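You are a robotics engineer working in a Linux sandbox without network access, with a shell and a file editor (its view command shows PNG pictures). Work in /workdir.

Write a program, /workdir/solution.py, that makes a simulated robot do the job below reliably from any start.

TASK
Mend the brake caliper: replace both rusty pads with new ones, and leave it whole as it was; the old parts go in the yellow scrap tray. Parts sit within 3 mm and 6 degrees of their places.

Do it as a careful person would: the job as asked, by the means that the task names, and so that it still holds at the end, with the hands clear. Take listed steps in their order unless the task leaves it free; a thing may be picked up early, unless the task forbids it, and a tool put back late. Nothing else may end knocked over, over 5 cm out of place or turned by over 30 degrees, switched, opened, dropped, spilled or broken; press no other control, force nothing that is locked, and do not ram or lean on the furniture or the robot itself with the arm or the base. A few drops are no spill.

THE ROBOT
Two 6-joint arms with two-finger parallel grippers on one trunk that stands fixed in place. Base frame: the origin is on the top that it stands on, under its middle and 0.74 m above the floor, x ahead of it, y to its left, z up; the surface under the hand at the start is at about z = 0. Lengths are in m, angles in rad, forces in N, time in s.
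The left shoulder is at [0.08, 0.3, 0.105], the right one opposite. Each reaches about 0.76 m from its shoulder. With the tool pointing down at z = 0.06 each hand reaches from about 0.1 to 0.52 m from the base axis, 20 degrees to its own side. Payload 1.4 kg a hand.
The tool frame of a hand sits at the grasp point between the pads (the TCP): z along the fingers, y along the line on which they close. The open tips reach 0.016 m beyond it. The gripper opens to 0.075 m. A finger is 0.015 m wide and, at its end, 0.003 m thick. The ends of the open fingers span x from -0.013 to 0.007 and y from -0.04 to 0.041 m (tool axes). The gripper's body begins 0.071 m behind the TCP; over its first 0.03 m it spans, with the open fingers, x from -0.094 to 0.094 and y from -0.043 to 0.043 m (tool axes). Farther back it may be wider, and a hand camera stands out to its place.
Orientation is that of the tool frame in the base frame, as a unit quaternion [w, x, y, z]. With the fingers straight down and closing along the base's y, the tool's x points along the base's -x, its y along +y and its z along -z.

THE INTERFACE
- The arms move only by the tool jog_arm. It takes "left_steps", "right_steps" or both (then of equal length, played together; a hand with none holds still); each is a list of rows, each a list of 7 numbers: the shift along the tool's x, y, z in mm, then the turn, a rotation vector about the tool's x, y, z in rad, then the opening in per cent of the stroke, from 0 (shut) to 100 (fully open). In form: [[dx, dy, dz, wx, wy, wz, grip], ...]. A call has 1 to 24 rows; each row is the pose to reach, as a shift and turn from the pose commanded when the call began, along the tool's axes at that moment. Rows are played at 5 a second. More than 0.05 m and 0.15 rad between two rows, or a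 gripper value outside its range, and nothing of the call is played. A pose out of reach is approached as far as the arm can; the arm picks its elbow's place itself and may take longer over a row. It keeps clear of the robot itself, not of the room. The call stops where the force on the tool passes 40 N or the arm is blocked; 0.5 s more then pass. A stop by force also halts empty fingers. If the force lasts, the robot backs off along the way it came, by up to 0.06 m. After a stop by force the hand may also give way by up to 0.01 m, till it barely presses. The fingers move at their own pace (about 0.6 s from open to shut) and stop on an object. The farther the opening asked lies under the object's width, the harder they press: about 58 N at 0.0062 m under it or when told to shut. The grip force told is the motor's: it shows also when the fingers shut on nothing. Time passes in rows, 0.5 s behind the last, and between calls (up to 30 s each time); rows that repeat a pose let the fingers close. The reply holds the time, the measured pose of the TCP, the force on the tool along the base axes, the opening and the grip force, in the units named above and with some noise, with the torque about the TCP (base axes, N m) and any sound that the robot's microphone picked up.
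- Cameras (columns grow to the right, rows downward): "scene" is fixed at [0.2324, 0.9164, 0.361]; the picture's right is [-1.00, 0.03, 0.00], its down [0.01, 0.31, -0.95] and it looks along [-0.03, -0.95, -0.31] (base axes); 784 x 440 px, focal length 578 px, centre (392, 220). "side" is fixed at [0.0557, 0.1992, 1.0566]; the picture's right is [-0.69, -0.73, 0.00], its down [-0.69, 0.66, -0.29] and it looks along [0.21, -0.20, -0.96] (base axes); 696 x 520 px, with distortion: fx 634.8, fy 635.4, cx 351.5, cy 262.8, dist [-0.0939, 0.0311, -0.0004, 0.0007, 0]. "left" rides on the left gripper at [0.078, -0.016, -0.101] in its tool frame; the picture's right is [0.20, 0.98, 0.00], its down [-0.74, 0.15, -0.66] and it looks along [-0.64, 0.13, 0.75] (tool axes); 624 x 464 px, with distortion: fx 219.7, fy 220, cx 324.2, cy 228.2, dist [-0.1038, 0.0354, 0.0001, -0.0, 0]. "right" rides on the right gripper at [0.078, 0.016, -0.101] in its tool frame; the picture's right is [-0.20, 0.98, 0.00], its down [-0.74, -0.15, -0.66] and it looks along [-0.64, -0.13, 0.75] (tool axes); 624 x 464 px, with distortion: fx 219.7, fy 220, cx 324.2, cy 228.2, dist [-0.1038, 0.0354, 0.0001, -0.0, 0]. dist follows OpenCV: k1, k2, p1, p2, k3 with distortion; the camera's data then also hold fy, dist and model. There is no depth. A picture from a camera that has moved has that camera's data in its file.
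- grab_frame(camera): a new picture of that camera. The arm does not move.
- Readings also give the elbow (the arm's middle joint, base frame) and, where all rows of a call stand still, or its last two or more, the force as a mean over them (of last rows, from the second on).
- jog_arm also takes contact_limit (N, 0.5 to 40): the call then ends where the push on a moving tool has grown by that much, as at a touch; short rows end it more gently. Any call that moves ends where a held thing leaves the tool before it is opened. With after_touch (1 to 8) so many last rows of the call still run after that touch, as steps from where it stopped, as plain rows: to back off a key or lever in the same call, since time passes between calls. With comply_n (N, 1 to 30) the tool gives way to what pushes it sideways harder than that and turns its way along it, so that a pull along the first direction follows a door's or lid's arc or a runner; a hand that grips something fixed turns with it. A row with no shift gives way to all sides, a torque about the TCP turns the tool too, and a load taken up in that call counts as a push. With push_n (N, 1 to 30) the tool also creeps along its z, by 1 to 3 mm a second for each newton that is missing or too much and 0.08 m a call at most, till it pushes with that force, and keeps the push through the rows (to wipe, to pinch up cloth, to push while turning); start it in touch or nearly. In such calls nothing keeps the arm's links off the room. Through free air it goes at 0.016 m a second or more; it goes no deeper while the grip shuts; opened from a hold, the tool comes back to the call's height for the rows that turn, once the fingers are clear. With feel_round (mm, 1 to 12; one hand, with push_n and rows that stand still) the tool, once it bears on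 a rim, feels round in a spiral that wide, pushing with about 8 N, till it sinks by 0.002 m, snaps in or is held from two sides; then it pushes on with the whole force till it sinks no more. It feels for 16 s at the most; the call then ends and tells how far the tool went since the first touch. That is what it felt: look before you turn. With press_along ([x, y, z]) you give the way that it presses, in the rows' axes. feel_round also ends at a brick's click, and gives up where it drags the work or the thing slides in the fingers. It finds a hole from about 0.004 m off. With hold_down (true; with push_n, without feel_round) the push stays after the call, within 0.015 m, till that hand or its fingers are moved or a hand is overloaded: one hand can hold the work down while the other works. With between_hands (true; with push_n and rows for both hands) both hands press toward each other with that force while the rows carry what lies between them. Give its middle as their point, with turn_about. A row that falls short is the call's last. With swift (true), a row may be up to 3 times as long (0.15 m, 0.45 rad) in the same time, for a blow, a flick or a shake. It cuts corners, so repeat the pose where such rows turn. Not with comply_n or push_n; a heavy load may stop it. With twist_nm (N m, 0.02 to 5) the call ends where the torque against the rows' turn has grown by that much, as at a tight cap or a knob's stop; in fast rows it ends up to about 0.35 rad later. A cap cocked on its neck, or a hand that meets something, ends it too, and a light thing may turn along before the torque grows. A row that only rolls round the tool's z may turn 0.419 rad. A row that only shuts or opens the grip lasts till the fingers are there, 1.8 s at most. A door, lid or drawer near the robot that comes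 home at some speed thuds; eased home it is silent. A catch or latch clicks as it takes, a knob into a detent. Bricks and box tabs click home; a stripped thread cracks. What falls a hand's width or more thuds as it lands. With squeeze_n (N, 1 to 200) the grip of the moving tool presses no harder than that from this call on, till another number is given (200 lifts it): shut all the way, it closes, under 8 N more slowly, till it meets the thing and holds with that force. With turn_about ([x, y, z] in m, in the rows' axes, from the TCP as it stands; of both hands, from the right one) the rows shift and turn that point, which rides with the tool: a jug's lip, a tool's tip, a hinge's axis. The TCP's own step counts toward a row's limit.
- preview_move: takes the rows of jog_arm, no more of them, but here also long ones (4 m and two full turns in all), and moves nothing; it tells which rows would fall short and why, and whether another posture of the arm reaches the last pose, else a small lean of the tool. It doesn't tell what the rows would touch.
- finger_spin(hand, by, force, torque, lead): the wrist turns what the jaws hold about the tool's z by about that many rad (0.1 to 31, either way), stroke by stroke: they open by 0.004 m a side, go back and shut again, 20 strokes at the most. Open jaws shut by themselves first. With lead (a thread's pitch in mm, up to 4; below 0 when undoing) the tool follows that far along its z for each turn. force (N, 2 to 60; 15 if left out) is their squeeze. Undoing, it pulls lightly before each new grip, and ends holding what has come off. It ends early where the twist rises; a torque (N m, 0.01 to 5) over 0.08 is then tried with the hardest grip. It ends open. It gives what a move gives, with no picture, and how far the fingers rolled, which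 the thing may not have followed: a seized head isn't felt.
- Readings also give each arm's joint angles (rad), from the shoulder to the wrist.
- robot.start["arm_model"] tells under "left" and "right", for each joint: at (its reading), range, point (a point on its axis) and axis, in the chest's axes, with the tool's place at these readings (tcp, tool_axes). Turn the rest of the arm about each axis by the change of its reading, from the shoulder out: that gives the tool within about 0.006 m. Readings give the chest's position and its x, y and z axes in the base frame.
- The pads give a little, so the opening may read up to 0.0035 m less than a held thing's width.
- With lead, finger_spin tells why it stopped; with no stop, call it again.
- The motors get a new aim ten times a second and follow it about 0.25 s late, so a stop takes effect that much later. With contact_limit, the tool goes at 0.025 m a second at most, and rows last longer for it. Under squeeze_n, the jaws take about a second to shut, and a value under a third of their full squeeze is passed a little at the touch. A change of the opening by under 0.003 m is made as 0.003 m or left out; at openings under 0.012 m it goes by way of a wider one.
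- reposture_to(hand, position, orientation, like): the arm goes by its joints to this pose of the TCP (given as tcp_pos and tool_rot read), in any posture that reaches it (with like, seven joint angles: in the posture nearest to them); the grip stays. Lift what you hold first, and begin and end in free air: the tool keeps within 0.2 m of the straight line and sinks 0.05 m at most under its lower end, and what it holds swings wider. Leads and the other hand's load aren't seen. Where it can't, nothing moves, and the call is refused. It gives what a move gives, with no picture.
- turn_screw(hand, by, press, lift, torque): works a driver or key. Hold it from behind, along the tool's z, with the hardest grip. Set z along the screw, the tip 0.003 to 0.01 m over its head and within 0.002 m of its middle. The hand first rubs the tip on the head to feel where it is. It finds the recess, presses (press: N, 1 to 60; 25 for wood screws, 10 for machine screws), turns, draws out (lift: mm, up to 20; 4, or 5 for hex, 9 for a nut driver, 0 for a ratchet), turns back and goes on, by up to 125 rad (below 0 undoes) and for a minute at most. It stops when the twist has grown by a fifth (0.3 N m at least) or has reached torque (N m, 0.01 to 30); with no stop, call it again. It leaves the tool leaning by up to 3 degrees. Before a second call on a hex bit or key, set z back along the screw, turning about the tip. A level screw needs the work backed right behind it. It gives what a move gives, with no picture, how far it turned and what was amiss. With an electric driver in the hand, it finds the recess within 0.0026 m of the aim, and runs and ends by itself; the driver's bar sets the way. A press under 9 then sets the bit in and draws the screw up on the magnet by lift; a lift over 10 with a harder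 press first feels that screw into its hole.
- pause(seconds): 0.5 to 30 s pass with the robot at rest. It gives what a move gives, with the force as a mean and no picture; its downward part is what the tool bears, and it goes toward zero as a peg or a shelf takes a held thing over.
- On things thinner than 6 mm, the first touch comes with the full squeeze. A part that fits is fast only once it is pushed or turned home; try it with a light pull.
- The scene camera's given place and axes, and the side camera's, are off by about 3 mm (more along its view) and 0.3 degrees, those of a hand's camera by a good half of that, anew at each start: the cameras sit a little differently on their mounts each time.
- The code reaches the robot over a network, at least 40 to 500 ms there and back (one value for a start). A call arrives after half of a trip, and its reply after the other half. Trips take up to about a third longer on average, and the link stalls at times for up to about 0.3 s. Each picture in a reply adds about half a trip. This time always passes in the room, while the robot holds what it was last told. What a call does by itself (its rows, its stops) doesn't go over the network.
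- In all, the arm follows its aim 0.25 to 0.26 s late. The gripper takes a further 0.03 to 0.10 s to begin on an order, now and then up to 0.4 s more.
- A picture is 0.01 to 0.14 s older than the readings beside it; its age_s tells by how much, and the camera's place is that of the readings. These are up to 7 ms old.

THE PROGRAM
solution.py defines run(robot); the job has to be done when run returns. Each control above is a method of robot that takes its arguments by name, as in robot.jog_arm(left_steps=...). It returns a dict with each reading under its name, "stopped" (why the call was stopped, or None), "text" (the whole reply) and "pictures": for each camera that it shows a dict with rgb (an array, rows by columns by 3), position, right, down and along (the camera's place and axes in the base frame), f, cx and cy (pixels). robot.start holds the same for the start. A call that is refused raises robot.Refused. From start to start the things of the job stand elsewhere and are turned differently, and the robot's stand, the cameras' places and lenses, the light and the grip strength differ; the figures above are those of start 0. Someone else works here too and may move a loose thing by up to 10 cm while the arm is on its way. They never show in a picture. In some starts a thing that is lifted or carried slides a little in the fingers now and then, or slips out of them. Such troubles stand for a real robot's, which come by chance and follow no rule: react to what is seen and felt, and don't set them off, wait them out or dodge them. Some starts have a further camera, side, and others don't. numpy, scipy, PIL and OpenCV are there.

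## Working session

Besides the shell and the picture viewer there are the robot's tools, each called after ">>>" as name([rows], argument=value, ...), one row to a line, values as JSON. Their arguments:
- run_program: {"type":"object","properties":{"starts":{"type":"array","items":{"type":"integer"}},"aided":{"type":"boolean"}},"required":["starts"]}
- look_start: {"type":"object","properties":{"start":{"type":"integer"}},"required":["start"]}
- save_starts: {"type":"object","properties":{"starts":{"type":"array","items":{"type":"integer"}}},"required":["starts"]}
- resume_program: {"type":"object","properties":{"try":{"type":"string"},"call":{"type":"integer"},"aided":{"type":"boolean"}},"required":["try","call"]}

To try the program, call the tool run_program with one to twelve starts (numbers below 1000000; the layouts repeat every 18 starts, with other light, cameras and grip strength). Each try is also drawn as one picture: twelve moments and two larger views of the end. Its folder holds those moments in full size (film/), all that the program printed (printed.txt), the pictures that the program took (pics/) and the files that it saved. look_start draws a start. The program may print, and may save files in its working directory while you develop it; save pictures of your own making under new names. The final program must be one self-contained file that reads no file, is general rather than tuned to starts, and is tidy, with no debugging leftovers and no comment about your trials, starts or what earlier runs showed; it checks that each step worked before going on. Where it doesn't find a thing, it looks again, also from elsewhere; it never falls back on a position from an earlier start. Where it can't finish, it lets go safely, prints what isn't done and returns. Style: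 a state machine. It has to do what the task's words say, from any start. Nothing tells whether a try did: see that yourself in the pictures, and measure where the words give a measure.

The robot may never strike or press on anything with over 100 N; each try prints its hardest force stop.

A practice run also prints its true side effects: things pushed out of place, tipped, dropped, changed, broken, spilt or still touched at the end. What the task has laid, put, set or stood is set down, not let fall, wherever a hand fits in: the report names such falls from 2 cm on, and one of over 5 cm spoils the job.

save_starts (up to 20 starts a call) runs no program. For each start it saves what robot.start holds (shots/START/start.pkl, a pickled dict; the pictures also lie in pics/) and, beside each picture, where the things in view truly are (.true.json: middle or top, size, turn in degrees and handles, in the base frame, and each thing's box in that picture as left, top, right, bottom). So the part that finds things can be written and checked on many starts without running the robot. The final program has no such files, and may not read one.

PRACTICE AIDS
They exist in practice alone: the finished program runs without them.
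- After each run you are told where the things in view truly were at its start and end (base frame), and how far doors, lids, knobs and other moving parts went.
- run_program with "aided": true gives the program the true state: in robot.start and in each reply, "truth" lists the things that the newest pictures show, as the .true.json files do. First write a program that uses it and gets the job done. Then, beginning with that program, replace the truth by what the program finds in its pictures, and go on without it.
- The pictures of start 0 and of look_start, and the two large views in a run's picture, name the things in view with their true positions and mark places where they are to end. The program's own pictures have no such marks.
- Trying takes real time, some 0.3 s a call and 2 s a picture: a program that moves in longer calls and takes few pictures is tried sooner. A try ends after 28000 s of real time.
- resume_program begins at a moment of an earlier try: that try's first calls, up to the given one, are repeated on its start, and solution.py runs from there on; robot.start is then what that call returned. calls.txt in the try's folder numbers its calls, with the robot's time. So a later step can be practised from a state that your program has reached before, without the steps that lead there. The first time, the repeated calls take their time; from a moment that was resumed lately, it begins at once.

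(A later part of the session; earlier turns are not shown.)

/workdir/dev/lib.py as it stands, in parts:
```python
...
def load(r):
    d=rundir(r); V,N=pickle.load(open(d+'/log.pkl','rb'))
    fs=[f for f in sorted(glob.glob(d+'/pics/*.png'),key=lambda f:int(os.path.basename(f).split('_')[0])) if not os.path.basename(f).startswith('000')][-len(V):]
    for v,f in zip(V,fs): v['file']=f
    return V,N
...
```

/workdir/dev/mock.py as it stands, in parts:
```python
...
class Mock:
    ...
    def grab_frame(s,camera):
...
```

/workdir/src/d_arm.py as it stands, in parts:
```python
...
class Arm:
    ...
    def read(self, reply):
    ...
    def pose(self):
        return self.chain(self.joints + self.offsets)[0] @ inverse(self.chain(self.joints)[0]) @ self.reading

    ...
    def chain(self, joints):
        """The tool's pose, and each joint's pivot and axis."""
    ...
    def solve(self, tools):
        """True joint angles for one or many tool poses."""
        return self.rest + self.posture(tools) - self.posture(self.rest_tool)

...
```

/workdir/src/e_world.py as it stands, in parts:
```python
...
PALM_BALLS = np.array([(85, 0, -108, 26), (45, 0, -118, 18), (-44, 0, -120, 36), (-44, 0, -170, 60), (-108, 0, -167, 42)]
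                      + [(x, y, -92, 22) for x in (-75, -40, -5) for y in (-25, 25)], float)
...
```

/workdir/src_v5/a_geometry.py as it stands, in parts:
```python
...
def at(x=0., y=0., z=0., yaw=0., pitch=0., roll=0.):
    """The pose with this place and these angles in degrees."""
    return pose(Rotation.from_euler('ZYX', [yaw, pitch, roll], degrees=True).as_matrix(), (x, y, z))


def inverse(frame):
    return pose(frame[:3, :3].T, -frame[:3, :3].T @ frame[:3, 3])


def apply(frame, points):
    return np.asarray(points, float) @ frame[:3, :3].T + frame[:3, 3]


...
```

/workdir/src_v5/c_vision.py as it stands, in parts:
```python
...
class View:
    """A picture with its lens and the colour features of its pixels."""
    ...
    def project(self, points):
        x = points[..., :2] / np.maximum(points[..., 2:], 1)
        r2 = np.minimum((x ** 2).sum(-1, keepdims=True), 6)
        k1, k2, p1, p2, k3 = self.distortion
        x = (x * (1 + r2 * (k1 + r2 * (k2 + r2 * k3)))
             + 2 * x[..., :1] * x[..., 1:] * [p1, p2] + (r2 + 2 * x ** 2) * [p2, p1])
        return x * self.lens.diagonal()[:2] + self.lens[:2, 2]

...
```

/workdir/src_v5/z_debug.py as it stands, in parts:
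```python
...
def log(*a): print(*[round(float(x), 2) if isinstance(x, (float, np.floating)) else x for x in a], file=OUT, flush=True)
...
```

>>> run_program(starts=[100,101,102,103,104,105,106,107,108], aided=false)

```text
start 100: the program ran to its end; ended at 674 s after 421 calls; force stops 0; side effects: none; picture: runs/026_start100/film.png
truly, at the start (base frame, m): new blue pad middle [0.117, -0.037, 0.043], turned -119.0 degrees; new blue pad middle [0.178, -0.071, 0.043], turned -119.0 degrees; pad spring middle [0.26, 0.1, 0.087], turned -90.0 degrees; pad pin middle [0.252, 0.124, 0.087], turned -90.0 degrees; pad pin middle [0.252, 0.076, 0.087], turned -90.0 degrees; rusty pad middle [0.246, 0.1, 0.063], turned -90.0 degrees; rusty pad middle [0.274, 0.1, 0.063], turned 90.0 degrees; scrap top [0.22, 0.355, 0.004], turned -90.0 degrees; leaflet middle [0.466, 0.25, 0.133], turned -78.0 degrees; yellow scrap tray middle [0.22, 0.355, 0.014], turned -90.0 degrees; brake fluid bottle middle [0.58, -0.32, 0.088], turned -90.0 degrees; copper grease can middle [0.57, -0.42, 0.108], turned -105.0 degrees; pad holder middle [0.147, -0.054, 0.013], turned -119.0 degrees; engine oil bottle middle [0.57, -0.65, 0.112], turned -82.0 degrees; brake pad box middle [0.57, 0.59, 0.038], turned -86.0 degrees
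truly, at the end (base frame, m): new blue pad middle [0.246, 0.1, 0.063], turned -90.0 degrees; new blue pad middle [0.274, 0.101, 0.063], turned 90.0 degrees; pad spring middle [0.261, 0.101, 0.087], turned -90.0 degrees; pad pin middle [0.252, 0.124, 0.087], turned -90.0 degrees; pad pin middle [0.252, 0.076, 0.087], turned -90.0 degrees; rusty pad middle [0.238, 0.301, 0.012], turned -12.0 degrees; rusty pad middle [0.235, 0.403, 0.012], turned -150.0 degrees; scrap top [0.22, 0.355, 0.004], turned -90.0 degrees; yellow scrap tray middle [0.22, 0.355, 0.014], turned -90.0 degrees; copper grease can middle [0.57, -0.42, 0.108], turned -105.0 degrees; leaflet middle [0.466, 0.25, 0.133], turned -78.0 degrees; engine oil bottle middle [0.57, -0.65, 0.112], turned -82.0 degrees; brake fluid bottle middle [0.58, -0.32, 0.088], turned -90.0 degrees; brake pad box middle [0.57, 0.59, 0.038], turned -86.0 degrees
Both pads are replaced, and the caliper is whole again.

start 101: the program ran to its end; ended at 544 s after 470 calls; force stops 0; side effects: none; picture: runs/026_start101/film.png
truly, at the start (base frame, m): new blue pad middle [0.202, -0.158, 0.043], turned -52.0 degrees; new blue pad middle [0.258, -0.115, 0.043], turned -52.0 degrees; pad spring middle [0.31, 0.05, 0.087], turned -90.0 degrees; pad pin middle [0.302, 0.074, 0.087], turned -90.0 degrees; pad pin middle [0.302, 0.026, 0.087], turned -90.0 degrees; rusty pad middle [0.296, 0.05, 0.063], turned -90.0 degrees; rusty pad middle [0.324, 0.05, 0.063], turned 90.0 degrees; scrap top [0.27, 0.305, 0.004], turned -90.0 degrees; yellow scrap tray middle [0.27, 0.305, 0.014], turned -90.0 degrees; leaflet middle [0.545, 0.166, 0.133], turned -96.0 degrees; brake fluid bottle middle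 [0.63, -0.37, 0.088], turned -90.0 degrees; pad holder middle [0.23, -0.136, 0.013], turned -52.0 degrees; copper grease can middle [0.62, -0.47, 0.108], turned -105.0 degrees; brake pad box middle [0.62, 0.54, 0.038], turned -86.0 degrees
truly, at the end (base frame, m): new blue pad middle [0.296, 0.051, 0.063], turned -90.0 degrees; new blue pad middle [0.324, 0.051, 0.063], turned 90.0 degrees; pad spring middle [0.311, 0.052, 0.087], turned -90.0 degrees; pad pin middle [0.302, 0.074, 0.087], turned -90.0 degrees; pad pin middle [0.302, 0.026, 0.087], turned -90.0 degrees; rusty pad middle [0.287, 0.252, 0.012], turned -13.0 degrees; rusty pad middle [0.286, 0.354, 0.012], turned -165.0 degrees; scrap top [0.27, 0.305, 0.004], turned -90.0 degrees; yellow scrap tray middle [0.27, 0.305, 0.014], turned -90.0 degrees; pad holder middle [0.23, -0.136, 0.013], turned -52.0 degrees; copper grease can middle [0.62, -0.47, 0.108], turned -105.0 degrees; brake pad box middle [0.62, 0.54, 0.038], turned -86.0 degrees
Trouble: the new pad is not where it was.
Trouble: the fingers missed the new pad.
Both pads are replaced, and the caliper is whole again.

start 102: the program ran to its end; ended at 482 s after 423 calls; force stops 0; side effects: none; picture: runs/026_start102/film.png
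truly, at the start (base frame, m): new blue pad middle [0.296, -0.149, 0.043], turned -90.0 degrees; new blue pad middle [0.366, -0.149, 0.043], turned -90.0 degrees; pad spring middle [0.31, 0.05, 0.087], turned -90.0 degrees; pad pin middle [0.302, 0.074, 0.087], turned -90.0 degrees; pad pin middle [0.302, 0.026, 0.087], turned -90.0 degrees; rusty pad middle [0.296, 0.05, 0.063], turned -90.0 degrees; rusty pad middle [0.324, 0.05, 0.063], turned 90.0 degrees; scrap top [0.27, 0.305, 0.004], turned -90.0 degrees; yellow scrap tray middle [0.27, 0.305, 0.014], turned -90.0 degrees; pad holder middle [0.331, -0.149, 0.013], turned -90.0 degrees; brake fluid bottle middle [0.63, -0.37, 0.088], turned -90.0 degrees; copper grease can middle [0.62, -0.47, 0.108], turned -105.0 degrees; leaflet middle [0.574, 0.051, 0.133], turned -92.0 degrees; brake pad box middle [0.62, 0.54, 0.038], turned -86.0 degrees
truly, at the end (base frame, m): new blue pad middle [0.296, 0.05, 0.063], turned -90.0 degrees; new blue pad middle [0.325, 0.05, 0.063], turned 90.0 degrees; pad spring middle [0.31, 0.051, 0.087], turned -89.0 degrees; pad pin middle [0.302, 0.074, 0.087], turned -90.0 degrees; pad pin middle [0.302, 0.026, 0.087], turned -90.0 degrees; rusty pad middle [0.285, 0.252, 0.012], turned -12.0 degrees; rusty pad middle [0.285, 0.35, 0.012], turned -164.0 degrees; scrap top [0.27, 0.305, 0.004], turned -90.0 degrees; yellow scrap tray middle [0.27, 0.305, 0.014], turned -90.0 degrees; pad holder middle [0.331, -0.149, 0.013], turned -90.0 degrees; copper grease can middle [0.62, -0.47, 0.108], turned -105.0 degrees; brake pad box middle [0.62, 0.54, 0.038], turned -86.0 degrees
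Both pads are replaced, and the caliper is whole again.

start 103: the program ran to its end; ended at 467 s after 412 calls; force stops 0; side effects: none; picture: runs/026_start103/film.png
truly, at the start (base frame, m): new blue pad middle [0.185, -0.102, 0.043], turned -67.0 degrees; new blue pad middle [0.249, -0.075, 0.043], turned -67.0 degrees; pad spring middle [0.36, 0.1, 0.087], turned -90.0 degrees; pad pin middle [0.352, 0.124, 0.087], turned -90.0 degrees; pad pin middle [0.352, 0.076, 0.087], turned -90.0 degrees; rusty pad middle [0.346, 0.1, 0.063], turned -90.0 degrees; rusty pad middle [0.374, 0.1, 0.063], turned 90.0 degrees; scrap top [0.32, 0.355, 0.004], turned -90.0 degrees; yellow scrap tray middle [0.32, 0.355, 0.014], turned -90.0 degrees; leaflet middle [0.572, 0.194, 0.133], turned -96.0 degrees; brake fluid bottle middle [0.68, -0.32, 0.088], turned -90.0 degrees; copper grease can middle [0.67, -0.42, 0.108], turned -105.0 degrees; pad holder middle [0.217, -0.089, 0.013], turned -67.0 degrees; brake pad box middle [0.67, 0.59, 0.038], turned -86.0 degrees; engine oil bottle middle [0.67, -0.65, 0.112], turned -82.0 degrees
truly, at the end (base frame, m): new blue pad middle [0.346, 0.101, 0.063], turned -90.0 degrees; new blue pad middle [0.375, 0.1, 0.063], turned 90.0 degrees; pad spring middle [0.36, 0.1, 0.087], turned -90.0 degrees; pad pin middle [0.352, 0.124, 0.087], turned -90.0 degrees; pad pin middle [0.352, 0.076, 0.087], turned -90.0 degrees; rusty pad middle [0.332, 0.31, 0.012], turned 6.0 degrees; rusty pad middle [0.317, 0.401, 0.012], turned 174.0 degrees; scrap top [0.32, 0.355, 0.004], turned -90.0 degrees; yellow scrap tray middle [0.32, 0.355, 0.014], turned -90.0 degrees; pad holder middle [0.217, -0.088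, 0.013], turned -67.0 degrees
Trouble: something slipped out of the left hand.
Both pads are replaced, and the caliper is whole again.

start 104: the program ran to its end; ended at 518 s after 463 calls; force stops 0; side effects: none; picture: runs/026_start104/film.png
truly, at the start (base frame, m): new blue pad middle [0.313, -0.182, 0.043], turned -80.0 degrees; new blue pad middle [0.382, -0.169, 0.043], turned -80.0 degrees; pad spring middle [0.36, 0.05, 0.087], turned -90.0 degrees; pad pin middle [0.352, 0.074, 0.087], turned -90.0 degrees; pad pin middle [0.352, 0.026, 0.087], turned -90.0 degrees; rusty pad middle [0.346, 0.05, 0.063], turned -90.0 degrees; rusty pad middle [0.374, 0.05, 0.063], turned 90.0 degrees; scrap top [0.32, 0.305, 0.004], turned -90.0 degrees; yellow scrap tray middle [0.32, 0.305, 0.014], turned -90.0 degrees; pad holder middle [0.348, -0.175, 0.013], turned -80.0 degrees; leaflet middle [0.579, 0.148, 0.133], turned -89.0 degrees; brake fluid bottle middle [0.68, -0.37, 0.088], turned -90.0 degrees; copper grease can middle [0.67, -0.47, 0.108], turned -105.0 degrees; brake pad box middle [0.67, 0.54, 0.038], turned -86.0 degrees
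truly, at the end (base frame, m): new blue pad middle [0.346, 0.051, 0.063], turned -91.0 degrees; new blue pad middle [0.374, 0.05, 0.063], turned 90.0 degrees; pad spring middle [0.361, 0.051, 0.087], turned -90.0 degrees; pad pin middle [0.352, 0.074, 0.087], turned -90.0 degrees; pad pin middle [0.352, 0.026, 0.087], turned -90.0 degrees; rusty pad middle [0.318, 0.261, 0.012], turned 1.0 degrees; rusty pad middle [0.34, 0.351, 0.012], turned 176.0 degrees; scrap top [0.32, 0.305, 0.004], turned -90.0 degrees; yellow scrap tray middle [0.32, 0.305, 0.014], turned -90.0 degrees; pad holder middle [0.348, -0.175, 0.013], turned -80.0 degrees
Both pads are replaced, and the caliper is whole again.

start 105: the program ran to its end; ended at 496 s after 444 calls; force stops 0; side effects: none; picture: runs/026_start105/film.png
truly, at the start (base frame, m): new blue pad middle [0.28, -0.091, 0.043], turned -115.0 degrees; new blue pad middle [0.344, -0.121, 0.043], turned -115.0 degrees; pad spring middle [0.36, 0.15, 0.087], turned -90.0 degrees; pad pin middle [0.352, 0.174, 0.087], turned -90.0 degrees; pad pin middle [0.352, 0.126, 0.087], turned -90.0 degrees; rusty pad middle [0.346, 0.15, 0.063], turned -90.0 degrees; rusty pad middle [0.374, 0.15, 0.063], turned 90.0 degrees; scrap top [0.32, 0.405, 0.004], turned -90.0 degrees; yellow scrap tray middle [0.32, 0.405, 0.014], turned -90.0 degrees; leaflet middle [0.559, 0.136, 0.133], turned -78.0 degrees; pad holder middle [0.312, -0.106, 0.013], turned -115.0 degrees; copper grease can middle [0.67, -0.37, 0.108], turned -105.0 degrees; brake fluid bottle middle [0.68, -0.27, 0.088], turned -90.0 degrees; engine oil bottle middle [0.67, -0.6, 0.112], turned -82.0 degrees; brake pad box middle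 [0.67, 0.64, 0.038], turned -86.0 degrees
truly, at the end (base frame, m): new blue pad middle [0.346, 0.15, 0.063], turned -90.0 degrees; new blue pad middle [0.374, 0.15, 0.063], turned 90.0 degrees; pad spring middle [0.36, 0.151, 0.087], turned -90.0 degrees; pad pin middle [0.352, 0.174, 0.087], turned -90.0 degrees; pad pin middle [0.352, 0.126, 0.087], turned -90.0 degrees; rusty pad middle [0.301, 0.361, 0.012], turned 18.0 degrees; rusty pad middle [0.32, 0.452, 0.012], turned 177.0 degrees; scrap top [0.32, 0.405, 0.004], turned -90.0 degrees; yellow scrap tray middle [0.32, 0.405, 0.014], turned -90.0 degrees; pad holder middle [0.31, -0.106, 0.013], turned -115.0 degrees
Both pads are replaced, and the caliper is whole again.

start 106: the program ran to its end; ended at 537 s after 436 calls; force stops 0; side effects: none; picture: runs/026_start106/film.png
truly, at the start (base frame, m): new blue pad middle [0.351, -0.086, 0.043], turned -78.0 degrees; new blue pad middle [0.419, -0.071, 0.043], turned -78.0 degrees; pad spring middle [0.36, 0.15, 0.087], turned -90.0 degrees; pad pin middle [0.352, 0.174, 0.087], turned -90.0 degrees; pad pin middle [0.352, 0.126, 0.087], turned -90.0 degrees; rusty pad middle [0.346, 0.15, 0.063], turned -90.0 degrees; rusty pad middle [0.374, 0.15, 0.063], turned 90.0 degrees; scrap top [0.32, 0.405, 0.004], turned -90.0 degrees; yellow scrap tray middle [0.32, 0.405, 0.014], turned -90.0 degrees; leaflet middle [0.581, 0.305, 0.133], turned -83.0 degrees; pad holder middle [0.385, -0.078, 0.013], turned -78.0 degrees; copper grease can middle [0.67, -0.37, 0.108], turned -105.0 degrees; brake fluid bottle middle [0.68, -0.27, 0.088], turned -90.0 degrees; engine oil bottle middle [0.67, -0.6, 0.112], turned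 -82.0 degrees; brake pad box middle [0.67, 0.64, 0.038], turned -86.0 degrees
truly, at the end (base frame, m): new blue pad middle [0.346, 0.15, 0.063], turned -90.0 degrees; new blue pad middle [0.374, 0.151, 0.063], turned 90.0 degrees; pad spring middle [0.361, 0.151, 0.087], turned -90.0 degrees; pad pin middle [0.352, 0.174, 0.087], turned -90.0 degrees; pad pin middle [0.352, 0.126, 0.087], turned -90.0 degrees; rusty pad middle [0.338, 0.36, 0.012], turned 18.0 degrees; rusty pad middle [0.318, 0.452, 0.012], turned 173.0 degrees; scrap top [0.32, 0.405, 0.004], turned -90.0 degrees; yellow scrap tray middle [0.32, 0.405, 0.014], turned -90.0 degrees; leaflet middle [0.581, 0.305, 0.133], turned -83.0 degrees
Both pads are replaced, and the caliper is whole again.

start 107: the program ran to its end; ended at 586 s after 436 calls; force stops 0; side effects: none; picture: runs/026_start107/film.png
truly, at the start (base frame, m): new blue pad middle [0.268, -0.216, 0.043], turned -64.0 degrees; new blue pad middle [0.332, -0.186, 0.043], turned -64.0 degrees; pad spring middle [0.31, 0.0, 0.087], turned -90.0 degrees; pad pin middle [0.302, 0.024, 0.087], turned -90.0 degrees; pad pin middle [0.302, -0.024, 0.087], turned -90.0 degrees; rusty pad middle [0.296, 0.0, 0.063], turned -90.0 degrees; rusty pad middle [0.324, 0.0, 0.063], turned 90.0 degrees; scrap top [0.27, 0.255, 0.004], turned -90.0 degrees; yellow scrap tray middle [0.27, 0.255, 0.014], turned -90.0 degrees; pad holder middle [0.3, -0.201, 0.013], turned -64.0 degrees; brake fluid bottle middle [0.63, -0.42, 0.088], turned -90.0 degrees; brake pad box middle [0.62, 0.49, 0.038], turned -86.0 degrees; copper grease can middle [0.62, -0.52, 0.108], turned -105.0 degrees; leaflet middle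 [0.549, 0.014, 0.133], turned -100.0 degrees
truly, at the end (base frame, m): new blue pad middle [0.296, 0.001, 0.063], turned -90.0 degrees; new blue pad middle [0.324, 0.001, 0.063], turned 90.0 degrees; pad spring middle [0.31, 0.0, 0.087], turned -90.0 degrees; pad pin middle [0.302, 0.024, 0.087], turned -90.0 degrees; pad pin middle [0.302, -0.024, 0.087], turned -90.0 degrees; rusty pad middle [0.288, 0.209, 0.012], turned -10.0 degrees; rusty pad middle [0.288, 0.301, 0.012], turned 178.0 degrees; scrap top [0.27, 0.255, 0.004], turned -90.0 degrees; yellow scrap tray middle [0.27, 0.255, 0.014], turned -90.0 degrees; pad holder middle [0.3, -0.201, 0.013], turned -65.0 degrees; copper grease can middle [0.62, -0.52, 0.108], turned -105.0 degrees; brake fluid bottle middle [0.63, -0.42, 0.088], turned -90.0 degrees; brake pad box middle [0.62, 0.49, 0.038], turned -86.0 degrees
Trouble: the left hand was stopped: stopped in row 3 (left hand): the arm was blocked; the commanded pose is now the measured one.
Both pads are replaced, and the caliper is whole again.

start 108: the program ran to its end; ended at 609 s after 423 calls; force stops 0; side effects: none; picture: runs/026_start108/film.png
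truly, at the start (base frame, m): new blue pad middle [0.15, -0.057, 0.043], turned -126.0 degrees; new blue pad middle [0.207, -0.098, 0.043], turned -126.0 degrees; pad spring middle [0.31, 0.05, 0.087], turned -90.0 degrees; pad pin middle [0.302, 0.074, 0.087], turned -90.0 degrees; pad pin middle [0.302, 0.026, 0.087], turned -90.0 degrees; rusty pad middle [0.296, 0.05, 0.063], turned -90.0 degrees; rusty pad middle [0.324, 0.05, 0.063], turned 90.0 degrees; scrap top [0.27, 0.305, 0.004], turned -90.0 degrees; yellow scrap tray middle [0.27, 0.305, 0.014], turned -90.0 degrees; brake fluid bottle middle [0.63, -0.37, 0.088], turned -90.0 degrees; copper grease can middle [0.62, -0.47, 0.108], turned -105.0 degrees; leaflet middle [0.531, 0.02, 0.133], turned -105.0 degrees; pad holder middle [0.178, -0.078, 0.013], turned -126.0 degrees; brake pad box middle [0.62, 0.54, 0.038], turned -86.0 degrees
truly, at the end (base frame, m): new blue pad middle [0.296, 0.051, 0.063], turned -90.0 degrees; new blue pad middle [0.325, 0.051, 0.063], turned 90.0 degrees; pad spring middle [0.31, 0.05, 0.087], turned -90.0 degrees; pad pin middle [0.302, 0.074, 0.087], turned -90.0 degrees; pad pin middle [0.302, 0.026, 0.087], turned -90.0 degrees; rusty pad middle [0.288, 0.251, 0.012], turned -12.0 degrees; rusty pad middle [0.287, 0.353, 0.012], turned -167.0 degrees; scrap top [0.27, 0.305, 0.004], turned -90.0 degrees; yellow scrap tray middle [0.27, 0.305, 0.014], turned -90.0 degrees; copper grease can middle [0.62, -0.47, 0.108], turned -105.0 degrees; brake pad box middle [0.62, 0.54, 0.038], turned -86.0 degrees; pad holder middle [0.178, -0.078, 0.013], turned -126.0 degrees
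Trouble: the left hand was stopped: stopped in row 4 (left hand): the arm was blocked (forearm on something outside); the commanded pose is now the measured one.
Both pads are replaced, and the caliper is whole again.
```

```bash
cd /workdir && for s in 107 108; do echo "=== $s"; grep -B14 -A8 "TROUBLE" runs/026_start$s/out.txt | cut -c1-200; done; echo; echo "=== 101"; grep -B10 -A14 "TROUBLE" runs/026_start101/out.txt | cut -c1-170
```

```text
=== 107
  #27 n49 old pad q0.73 n186 l0.87 [0.7 -1.0 -0.6 -0.9 -0.5 0.5] 
    in hand [-0.0 0.2 0.6 -0.6 -0.9 -0.5] 4.8
== lay_in_tray old pad 1 213.7
  #28 n50 old pad q0.83 n211 l0.90 [-0.4 0.1 -0.1 -0.0 0.2 0.1] 
    in hand [0.1 0.1 0.8 -0.4 -0.9 -0.5] 4.8
  #28 n51 tray q0.93 n227 l0.91 [-0.3 0.4 -0.3 0.0 0.1 -0.3] 
tray 15.29 0.5
  #29 n52 old pad q0.79 n203 l0.74 [0.2 -0.1 0.3 0.2 -0.0 -0.1] 
    in hand [0.0 0.1 0.5 -0.6 -1.0 -0.5] 4.8
  #29 n53 tray q0.64 n83 l0.91 [-1.4 -0.0 -0.7 0.1 0.2 -0.1] 
  lower 11 [-0.1 -0.0 12.6 0.1 -0.0 -0.2] [-0.2, 0.4, -1.6]
  lower 3 [0.3 -0.0 3.6 -0.1 -0.2 -0.1] [0.3, -0.3, -2.3]
  lower 0 [0.0 0.6 1.9 0.2 0.0 -0.3] [0.5, -0.6, -1.5]
  lower -2 [0.0 1.7 2.0 0.6 -0.0 -0.3] [0.8, -0.3, -0.2]
TROUBLE the left hand was stopped: stopped in row 3 (left hand): the arm was blocked; the commanded pose is now the measured one []
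== regroup old pad 1 236.1
== take new pad -1 237.6
stopover left 11.6 25.0 0 14.94 38.05
  #30 n54 holder q0.87 n482 l0.71 [1.9 -2.4 2.2 -0.4 0.1 0.4] 
  #30 n55 new pad q0.93 n260 l0.83 [-0.2 -0.1 0.0 -0.1 0.2 -0.0] 
  #31 n56 holder q0.88 n499 l0.78 [1.8 0.0 1.2 -0.2 0.0 0.2] 
  #31 n57 new pad q0.84 n185 l0.92 [0.0 0.0 0.0 -0.0 0.0 -0.0] 
  #32 n58 holder q0.84 n475 l0.76 [0.6 -0.4 1.2 -0.1 -0.0 0.1] 
=== 108
    in hand [0.3 -0.0 -0.1 0.2 -0.4 -0.0] 4.7
== lay_in_tray old pad 1 247.2
  #31 n55 old pad q0.67 n178 l0.76 [-0.0 0.1 0.2 0.0 -0.1 0.1] 
    in hand [0.5 -0.0 -0.2 0.1 -0.5 -0.1] 4.7
  #31 n56 tray q0.70 n228 l0.92 [0.0 1.4 -0.5 -0.0 0.1 0.4] 
tray 20.04 0.5
  #32 n57 old pad q0.68 n184 l0.63 [-0.1 -0.1 -0.0 -0.0 0.1 -0.1] 
    in hand [0.6 -0.1 -0.3 0.1 -0.5 -0.0] 4.7
  #32 n58 tray q0.94 n118 l0.86 [-6.4 3.1 0.9 0.2 0.2 -1.5] 
  lower 10 [-0.9 0.2 10.0 -0.3 -0.0 -0.1] [-0.4, -0.7, -0.7]
  lower 3 [0.2 -0.7 3.4 -0.3 0.0 -0.2] [0.1, -0.4, -1.1]
  lower 0 [0.6 -0.2 1.0 -0.3 -0.2 -0.1] [1.5, 0.5, -0.5]
  lower -2 [-1.0 1.7 0.7 0.3 0.6 -0.3] [0.2, -0.4, 1.0]
  lower -4 [-0.6 1.4 0.8 0.7 0.6 -0.6] [-1.0, 1.7, -0.5]
TROUBLE the left hand was stopped: stopped in row 4 (left hand): the arm was blocked (forearm on something outside); the commanded pose is now the measured one []
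== regroup old pad 1 271.8
== take new pad -1 273.3
  #33 n59 holder q0.89 n572 l0.74 [-1.8 -5.0 0.8 -0.1 0.0 -0.1] 
  #33 n60 new pad q0.92 n236 l0.85 [-0.1 0.2 -0.0 0.1 0.2 0.0] 
  #34 n61 holder q0.85 n469 l0.73 [-0.6 0.2 0.4 -0.0 0.1 -0.1] 
  #34 n62 new pad q0.83 n168 l0.80 [0.0 0.0 -0.0 -0.1 -0.0 -0.0] 
  #35 n63 holder q0.84 n389 l0.69 [0.2 0.2 0.7 -0.1 0.0 0.1] 
  #35 n64 new pad q0.84 n153 l0.78 [-0.1 -0.0 -0.0 -0.0 -0.0 0.0] 

=== 101
  lower 4 [-0.8 -0.2 4.4 0.0 0.1 0.1] [-0.2, 0.1, -1.1]
  lower 2 [-0.7 -0.4 1.8 0.0 0.1 0.1] [0.0, 0.1, -1.8]
  lower -1 [-0.0 0.0 0.9 0.2 0.2 0.0] [-0.7, 0.0, 6.8]
  lower -3 [0.2 0.4 0.5 0.2 0.1 0.1] [-1.7, -1.2, 15.2]
  #44 n80 new pad q0.80 n243 l0.78 [1.2 0.9 0.4 0.1 0.0 -0.1] 
== take new pad 1 282.9
stopover right 14.68 25.0 0 17.36 37.65
  #45 n81 new pad q0.47 n74 l0.72 [0.2 -17.1 -0.1 -2.2 -0.0 3.3] 
  #46 n82 new pad q0.40 n83 l0.72 [4.6 1.9 1.7 -0.3 -0.2 0.6] BAD
  #46 n83 new pad q0.33 n74 l0.70 [-0.1 1.3 0.4 -0.2 0.0 -0.1] BAD
TROUBLE the new pad is not where it was []
== regroup new pad 1 299.9
== look_for new pad 1 301.6
  #47 n84 caliper q0.89 n671 l0.79 [-0.5 -1.2 -0.2 -0.1 0.0 -0.2] 
  #47 n85 tray q0.76 n330 l0.98 [9.5 -0.5 -0.7 -0.0 0.2 2.7] 
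  #47 n86 holder q0.82 n469 l0.94 [-1.1 1.0 -0.8 0.1 0.1 -0.1] 
discover new pad [(0.85, array([174., 108.,  -0.]), 105), (0.77, array([180., 109.,  -0.]), 105), (0.75, array([172., 112.,  -0.]), 120)]
   guess seated False q0.02 n5 l0.05 [323.  49.  63.] [0. 0. 1.]
   guess holder False q0.01 n7 l0.10 [ 256. -116.   43.] [-0.01  0.    1.  ]
   guess table False q0.74 n233 l0.81 [172. 115.  33.] [ 0. -0.  1.]
   guess table False q0.73 n233 l0.81 [172. 115.  33.] [ 0. -0.  1.]
   guess table False q0.63 n129 l0.71 [169. 120.  33.] [0.01 0.   1.  ]
   guess table False q0.48 n101 l0.69 [174. 120.  33.] [0. 0. 1.]
   guess table False q0.27 n57 l0.54 [184. 120.   7.] [ 1.   -0.   -0.01]
   guess fallen True q0.37 n77 l0.82 [169. 118.  39.] [-0.01  0.26  0.97]
--
   guess fallen True q0.23 n42 l0.40 [444. 106.  39.] [ 0.51 -0.36  0.78]
  #47 n87 new pad q0.74 n233 l0.81 [-0.2 -0.1 0.0 0.3 0.1 0.4] 
found new pad table [174.0 107.9 -0.0 0.2 -0.2 105.4] []
== take new pad 1 313.5
stopover right 12.31 25.0 0 17.58 37.71
  #48 n88 new pad q0.50 n87 l0.75 [2.8 -8.4 0.3 -1.4 -0.2 5.0] 
  #49 n89 new pad q0.47 n88 l0.67 [-2.6 1.1 -0.2 -0.2 -0.0 -0.0] BAD
  #49 n90 new pad q0.47 n88 l0.68 [-0.6 1.4 -0.1 -0.1 -0.0 0.0] 
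  #50 n91 new pad q0.62 n134 l0.72 [2.9 -2.5 -1.2 0.2 0.1 -7.8] 
grasp new pad 14.2 [-0.5 1.1 -0.5 -0.2 0.1 0.0]
TROUBLE the fingers missed the new pad []
== regroup new pad 1 347.6
== take new pad 1 348.6
stopover right 3.38 25.0 0 20.32 39.74
  #51 n92 new pad q0.53 n197 l0.89 [9.2 -9.3 1.0 1.0 0.2 -0.2] 
  #52 n93 new pad q0.61 n214 l0.85 [0.8 2.5 2.0 -0.0 -0.1 -0.1] BAD
  #52 n94 new pad q0.60 n218 l0.87 [0.8 2.7 2.0 0.3 0.1 -0.2] 
  #53 n95 new pad q0.59 n199 l0.81 [-6.4 -0.2 0.4 -0.7 -0.1 -1.8] BAD
  #53 n96 new pad q0.50 n156 l0.86 [0.3 1.3 0.5 0.1 0.0 -0.1] 
grasp new pad 4.9 [-0.2 3.2 1.3 0.5 0.2 -0.1]
  #54 n97 new pad q0.47 n117 l0.87 [-0.6 -0.5 1.0 -0.3 0.1 0.1] BAD
  #54 n98 new pad q0.47 n112 l0.87 [-0.4 -0.4 0.5 -0.3 0.3 0.1] 
    in hand [0.1 -0.1 -0.5 0.2 0.4 -0.1] 4.9
== set_down new pad 1 362.5
spot [155. 130.] 165.0 1.0
```

```bash
cd /workdir && ls runs/026_start108 runs/026_start108/film; grep -n -i -E "block|stop" runs/026_start10[78]/calls.txt | cut -c1-250; head -5 runs/026_start108/calls.txt; grep -h -E "^cpu|RESYNC|TEXT" runs/026_*/out.txt | cut -c1-200
```

```text
runs/026_start108:
calls.txt
film
film.png
log.pkl
out.txt
pics
printed.txt
solution.py

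runs/026_start108/film:
00_0s.png
01_28s.png
02_67s.png
03_91s.png
04_115s.png
05_144s.png
06_198s.png
07_248s.png
08_312s.png
09_390s.png
10_534s.png
11_609s.png
1 2.5 s jog_arm
2 3.0 s grab_frame
3 6.1 s jog_arm
4 6.5 s grab_frame
5 10.2 s jog_arm
TEXT left hand out of reach, approached as far as the arm can: row 7 (row 7: joint 4 at its end (1 is at the shoulder); short by 0.006 m and 0.0 rad)
cpu 49.33 clock 673.7
cpu 56.19 clock 544.3
cpu 45.21 clock 481.8
cpu 48.08 clock 466.8
cpu 45.96 clock 518.0
cpu 40.32 clock 496.0
cpu 42.35 clock 537.2
cpu 40.22 clock 585.9
cpu 40.01 clock 608.3
```

```bash
cd /workdir && awk '$2>255 && $2<276' runs/026_start108/calls.txt; python - <<'E'
exec(open('/workdir/dev/mock.py').read())
m=Mock(0); a=m.arms['left']
for s in range(100,109):
    V,N=pickle.load(open(f'/workdir/runs/026_start{s}/log.pkl','rb'))
    seen=set()
    L=open(f'/workdir/runs/026_start{s}/out.txt').read().split('\n')
    for i,l in enumerate(L):
        if l.startswith('tray '):
            k=int(L[i+1].split()[0][1:]); v=V[k]; T=at(z=-45)@v['camera']@inverse(v['mount']); J=a.solve(T); _,P,_=a.chain(J)
            print(s,l,T[:3,3].round(),'z',T[:3,2],'x',T[:3,0],'J',J,'elbow',P[2].round(),'knuckle',P[3].round(),P[4].round())
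E
```

```text
169 257.9 s jog_arm
170 258.3 s grab_frame
171 260.5 s jog_arm
172 261.6 s jog_arm
173 262.7 s jog_arm
174 263.8 s jog_arm
175 265.0 s jog_arm
176 266.2 s jog_arm
177 267.2 s jog_arm
178 268.4 s jog_arm
179 270.1 s jog_arm
180 271.8 s jog_arm
181 273.3 s jog_arm
182 273.8 s preview_move
100 tray 5.86 0.71 [248. 325.  56.] z [ 0.3  -0.72 -0.63] x [-0.93 -0.07 -0.36] J [-0.69  0.06  2.25  1.17  0.73 -0.93] elbow [ 88. 323. 368.] knuckle [258. 464. 246.] [268. 472. 163.]
100 tray 13.36 0.71 [254. 380.  55.] z [ 0.13  0.75 -0.64] x [-0.93 -0.12 -0.34] J [ 0.18 -0.1   2.39  0.86  2.44  0.47] elbow [ 54. 301. 368.] knuckle [274. 260. 250.] [312. 253. 176.]
101 tray 20.89 0.71 [286. 278.  55.] z [ 0.29 -0.71 -0.64] x [-0.94 -0.08 -0.34] J [-0.43  0.    2.3   0.89  0.69 -0.52] elbow [ 78. 308. 369.] knuckle [281. 401. 251.] [314. 416. 175.]
101 tray 21.44 0.5 [288. 321.  39.] z [ 0.28  0.84 -0.47] x [-0.95  0.18 -0.26] J [0.51 0.26 2.25 0.97 2.62 0.68] elbow [136. 257. 360.] knuckle [304. 162. 198.] [315. 156. 115.]
102 tray 20.01 0.71 [280. 283.  54.] z [ 0.31 -0.7  -0.64] x [-0.93 -0.1  -0.34] J [-0.46 -0.02  2.32  0.89  0.7  -0.53] elbow [ 74. 307. 369.] knuckle [273. 406. 250.] [304. 422. 173.]
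102 tray 18.25 0.5 [284. 327.  41.] z [ 0.25  0.84 -0.47] x [-0.96  0.14 -0.25] J [0.49 0.25 2.25 1.   2.61 0.7 ] elbow [135. 260. 361.] knuckle [307. 168. 201.] [317. 163. 117.]
103 tray 25.0 0.5 [335. 337.  41.] z [ 0.47 -0.75 -0.46] x [-0.88 -0.4  -0.26] J [-0.65  0.34  2.12  0.86  0.48 -0.49] elbow [146. 366. 354.] knuckle [306. 488. 201.] [327. 504. 121.]
103 tray 25.0 0.5 [313. 372.  43.] z [ 0.51  0.72 -0.46] x [-0.86  0.45 -0.24] J [ 0.32 -0.09  2.65  0.06  2.58 -0.31] elbow [ 57. 301. 368.] knuckle [231. 244. 195.] [299. 222. 150.]
104 tray 25.0 0.5 [305. 292.  43.] z [ 0.48 -0.74 -0.47] x [-0.88 -0.41 -0.25] J [-0.58  0.12  2.38  0.65  0.49 -0.31] elbow [103. 328. 367.] knuckle [265. 434. 206.] [298. 455. 131.]
104 tray 25.0 0.5 [324. 325.  38.] z [ 0.48  0.72 -0.49] x [-0.87  0.42 -0.24] J [0.47 0.09 2.43 0.41 2.61 0.04] elbow [ 98. 280. 368.] knuckle [269. 194. 203.] [317. 169. 139.]
105 tray 25.0 0.5 [276. 391.  41.] z [ 0.67 -0.58 -0.46] x [-0.73 -0.63 -0.26] J [-1.    0.24  2.27  0.91  0.5  -0.61] elbow [104. 369. 362.] knuckle [208. 533. 201.] [217. 548. 119.]
105 tray 25.0 0.5 [305. 426.  39.] z [ 0.49  0.74 -0.46] x [-0.87  0.43 -0.23] J [ 0.08 -0.15  2.78 -0.24  2.46 -0.61] elbow [ 42. 301. 366.] knuckle [212. 288. 181.] [291. 282. 153.]
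106 tray 25.0 0.5 [311. 394.  41.] z [ 0.66 -0.59 -0.46] x [-0.74 -0.62 -0.26] J [-0.9   0.27  2.2   0.79  0.49 -0.43] elbow [116. 371. 359.] knuckle [239. 527. 203.] [258. 551. 125.]
106 tray 25.0 0.5 [299. 430.  39.] z [ 0.48  0.73 -0.48] x [-0.88  0.43 -0.23] J [ 0.05 -0.18  2.79 -0.21  2.43 -0.62] elbow [ 32. 301. 365.] knuckle [208. 292. 184.] [287. 288. 156.]
107 tray 25.0 0.5 [287. 238.  42.] z [ 0.28 -0.84 -0.46] x [-0.95 -0.17 -0.26] J [-0.37  0.13  2.39  0.72  0.48 -0.4 ] elbow [109. 319. 367.] knuckle [289. 388. 204.] [320. 400. 127.]
107 tray 15.29 0.5 [279. 269.  41.] z [ 0.48  0.74 -0.48] x [-0.88  0.41 -0.26] J [0.77 0.22 2.29 0.97 2.61 0.68] elbow [115. 247. 363.] knuckle [255. 112. 202.] [264. 103. 119.]
108 tray 19.86 0.71 [281. 277.  55.] z [ 0.31 -0.7  -0.64] x [-0.93 -0.1  -0.35] J [-0.44 -0.03  2.33  0.87  0.69 -0.5 ] elbow [ 70. 305. 369.] knuckle [272. 399. 251.] [306. 415. 176.]
108 tray 20.04 0.5 [285. 324.  43.] z [ 0.26  0.85 -0.46] x [-0.95  0.15 -0.26] J [0.51 0.26 2.24 1.02 2.62 0.73] elbow [138. 257. 360.] knuckle [308. 163. 199.] [316. 158. 116.]
```

```bash
cd /workdir && cp solution.py /tmp/sol_keep.py && cat > solution.py <<'E'
def run(robot):
    print(robot.start['text'][:1500])
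    for c in ('scene','side','left'):
        try: robot.grab_frame(camera=c)
        except Exception as e: print(c,e)
E
awk '$2>225 && $2<238' runs/026_start107/calls.txt
```

```text
157 225.7 s jog_arm
158 226.8 s jog_arm
159 227.8 s jog_arm
160 229.1 s jog_arm
161 230.1 s jog_arm
162 231.1 s jog_arm
163 232.1 s jog_arm
164 233.1 s jog_arm
165 234.8 s jog_arm
166 236.1 s jog_arm
167 237.6 s jog_arm
```

>>> resume_program(try="026_start108", call=180, aided=true)

```text
start 108: the program ran to its end; ended at 274 s after 3 calls; force stops 0; side effects: none; picture: runs/027_start108/film.png
truly, at the start (base frame, m): new blue pad middle [0.15, -0.057, 0.043], turned -126.0 degrees; new blue pad middle [0.207, -0.098, 0.043], turned -126.0 degrees; pad spring middle [0.31, 0.05, 0.087], turned -90.0 degrees; pad pin middle [0.302, 0.074, 0.087], turned -90.0 degrees; pad pin middle [0.302, 0.026, 0.087], turned -90.0 degrees; rusty pad middle [0.296, 0.05, 0.063], turned -90.0 degrees; rusty pad middle [0.324, 0.05, 0.063], turned 90.0 degrees; scrap top [0.27, 0.305, 0.004], turned -90.0 degrees; yellow scrap tray middle [0.27, 0.305, 0.014], turned -90.0 degrees; brake fluid bottle middle [0.63, -0.37, 0.088], turned -90.0 degrees; copper grease can middle [0.62, -0.47, 0.108], turned -105.0 degrees; leaflet middle [0.531, 0.02, 0.133], turned -105.0 degrees; pad holder middle [0.178, -0.078, 0.013], turned -126.0 degrees; brake pad box middle [0.62, 0.54, 0.038], turned -86.0 degrees
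truly, at the end (base frame, m): new blue pad middle [0.15, -0.057, 0.043], turned -126.0 degrees; new blue pad middle [0.207, -0.098, 0.043], turned -126.0 degrees; pad spring middle [0.128, 0.102, 0.006], turned -31.0 degrees; pad pin middle [0.229, 0.075, 0.083], turned -91.0 degrees; pad pin middle [0.233, 0.026, 0.084], turned -91.0 degrees; rusty pad middle [0.288, 0.251, 0.012], turned -12.0 degrees; rusty pad middle [0.287, 0.353, 0.012], turned -167.0 degrees; scrap top [0.27, 0.305, 0.004], turned -90.0 degrees; yellow scrap tray middle [0.27, 0.305, 0.014], turned -90.0 degrees; leaflet middle [0.531, 0.02, 0.133], turned -105.0 degrees; brake pad box middle [0.62, 0.54, 0.038], turned -86.0 degrees; pad holder middle [0.178, -0.078, 0.013], turned -126.0 degrees; copper grease can middle [0.62, -0.47, 0.108], turned -105.0 degrees
clock: 271.8
left_tcp_pos: [0.2828, 0.3111, 0.0525]
left_tool_rot: [0.153, 0.048, 0.85, 0.502]
left_force: [0.9, 0.0, -0.1]
left_ft_torque: [-0.02, -0.06, 0.01]
left_grip_width: 0.0297
left_grip_force: 0.0
left_joint angles: [0.576, 0.253, 0.0, 2.225, 1.079, 2.627, 0.71]
left_elbow: [0.1319, 0.253, 0.361]
right_tcp_pos: [0.1985, -0.4918, 0.1713]
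right_tool_rot: [0.154, 0.435, 0.884, -0.078]
right_force: [0.4, -0.3, 0.6]
right_ft_torque: [0.0, -0.01, -0.01]
right_grip_width: 0.075
right_grip_force: 0.1
right_joint angles: [-0.946, -0.271, 0.0, 1.871, 1.194, 1.564, -0.03]
right_elbow: [0.03, -0.259, 0.3588]
left joints allow a turn about the tool's z of: [2.967, -1.396]
the left forearm leant on something, up to 17 N
chest position: [-0.0001, -0.0, 0.1048]
chest axes: [[1.0, 0.0, 0.0], [0.0, 1.0, 0.0], [0.0, 0.0, 1.0]]
stops so far: 1
stopped in row 4 (left hand): the arm was blocked (forearm on something outside); the commanded pose is now the measured one
```

```bash
cd /workdir && cp /tmp/sol_keep.py solution.py; ls runs/027_start108/pics | tail -8; python - <<'E'
import cv2,glob,numpy as np
fs=sorted(glob.glob('/workdir/runs/027_start108/pics/*.png'))[-3:]
print(fs)
ims=[cv2.imread(f) for f in fs if 'left' not in f]
ims=[cv2.resize(i,None,fx=900/i.shape[1],fy=900/i.shape[1]) for i in ims]
cv2.imwrite('/workdir/v/c.png',np.vstack(ims))
E
```

```text
215_scene.json
215_scene.png
216_side.json
216_side.png
217_left.json
217_left.png
['/workdir/runs/027_start108/pics/215_scene.png', '/workdir/runs/027_start108/pics/216_side.png', '/workdir/runs/027_start108/pics/217_left.png']
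```

View /workdir/v/c.png

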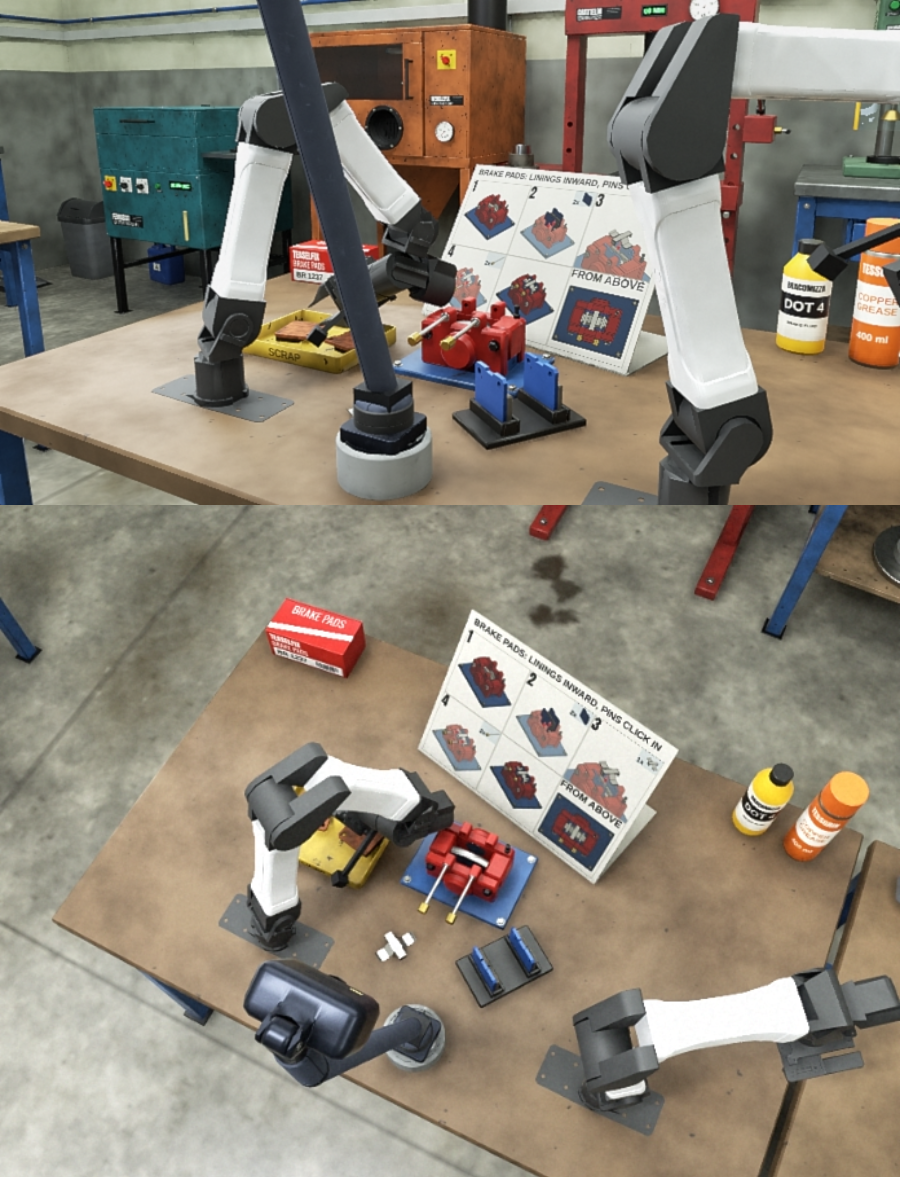

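View /workdir/runs/027_start108/film.png

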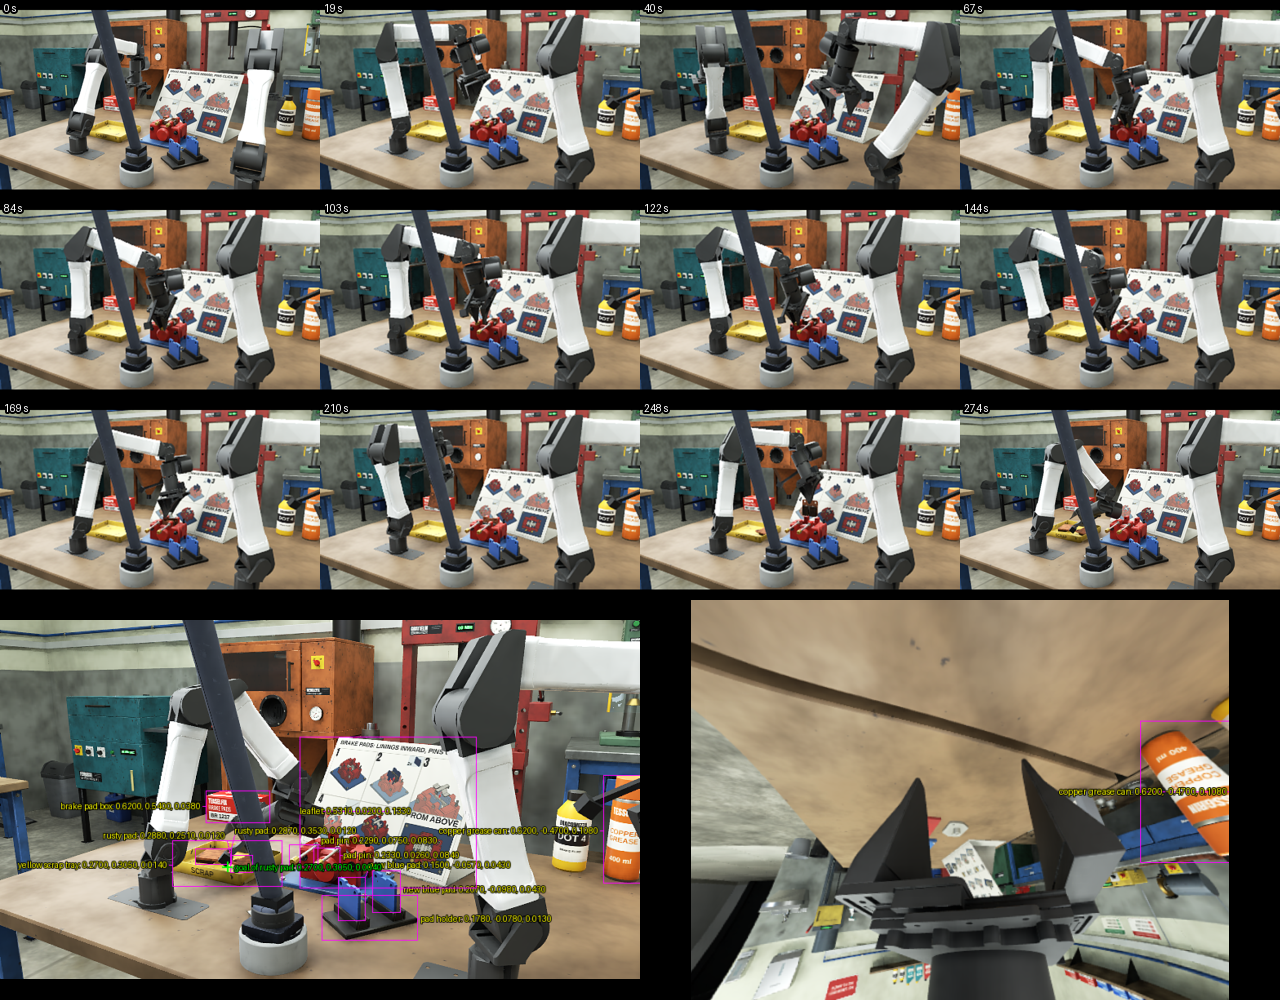

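```bash
cd /workdir && cat > dev/balls.py <<'E'
exec(open('/workdir/dev/mock.py').read())
m=Mock(0); a=m.arms['left']; print(a.wrist)
V,N=pickle.load(open('/workdir/runs/026_start108/log.pkl','rb'))
d=[n['d'] for n in N if n['view']==32][-1]
J=np.array([0.576,0.253,2.225,1.079,2.627,0.71])+d
T,P,A=a.chain(J); print(T,P)
out=[]
for f in ('215_scene','216_side'):
    j=json.load(open(f'/workdir/runs/027_start108/pics/{f}.json')); j['rgb']=cv2.imread(f'/workdir/runs/027_start108/pics/{f}.png')[...,::-1].copy(); v=View(j)
    C=pose(np.array([j['right'],j['down'],j['along']]).T,np.array(j['position'])*1000)
    S=5; im=cv2.resize(j['rgb'][...,::-1],None,fx=S,fy=S,interpolation=cv2.INTER_CUBIC)
    def ball(p,r,col):
        q=apply(inverse(C),p); px=v.project(q); cv2.circle(im,tuple(((px+.5)*S).astype(int)),int(r/q[2]*j['f']*S),col,1,cv2.LINE_AA)
    for b in PALM_BALLS: ball(apply(T,b[:3]),b[3],(0,255,0))
    for z in range(-186,-290,-20): ball(apply(T,(-44,0,z)),1.5,(0,255,255))
    for p in P[2:]: ball(p,3,(255,0,255))
    c=(v.project(apply(inverse(C),P[4]))*S).astype(int)
    out.append(im[c[1]-400:c[1]+400,c[0]-450:c[0]+350])
cv2.imwrite('/workdir/v/c.png',np.hstack(out))
E
python dev/balls.py
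```

```text
[ -44.02   -0.04 -166.24]
[[ -0.94  -0.14   0.3  280.46]
 [  0.2    0.48   0.85 315.23]
 [ -0.27   0.86  -0.43  53.36]
 [  0.     0.     0.     1.  ]] [[ 59.8  300.    64.  ]
 [ 76.67 289.26 104.9 ]
 [132.56 253.6  360.48]
 [299.   147.67 203.23]
 [302.23 145.72 119.42]
 [282.7  194.91 121.23]]
```

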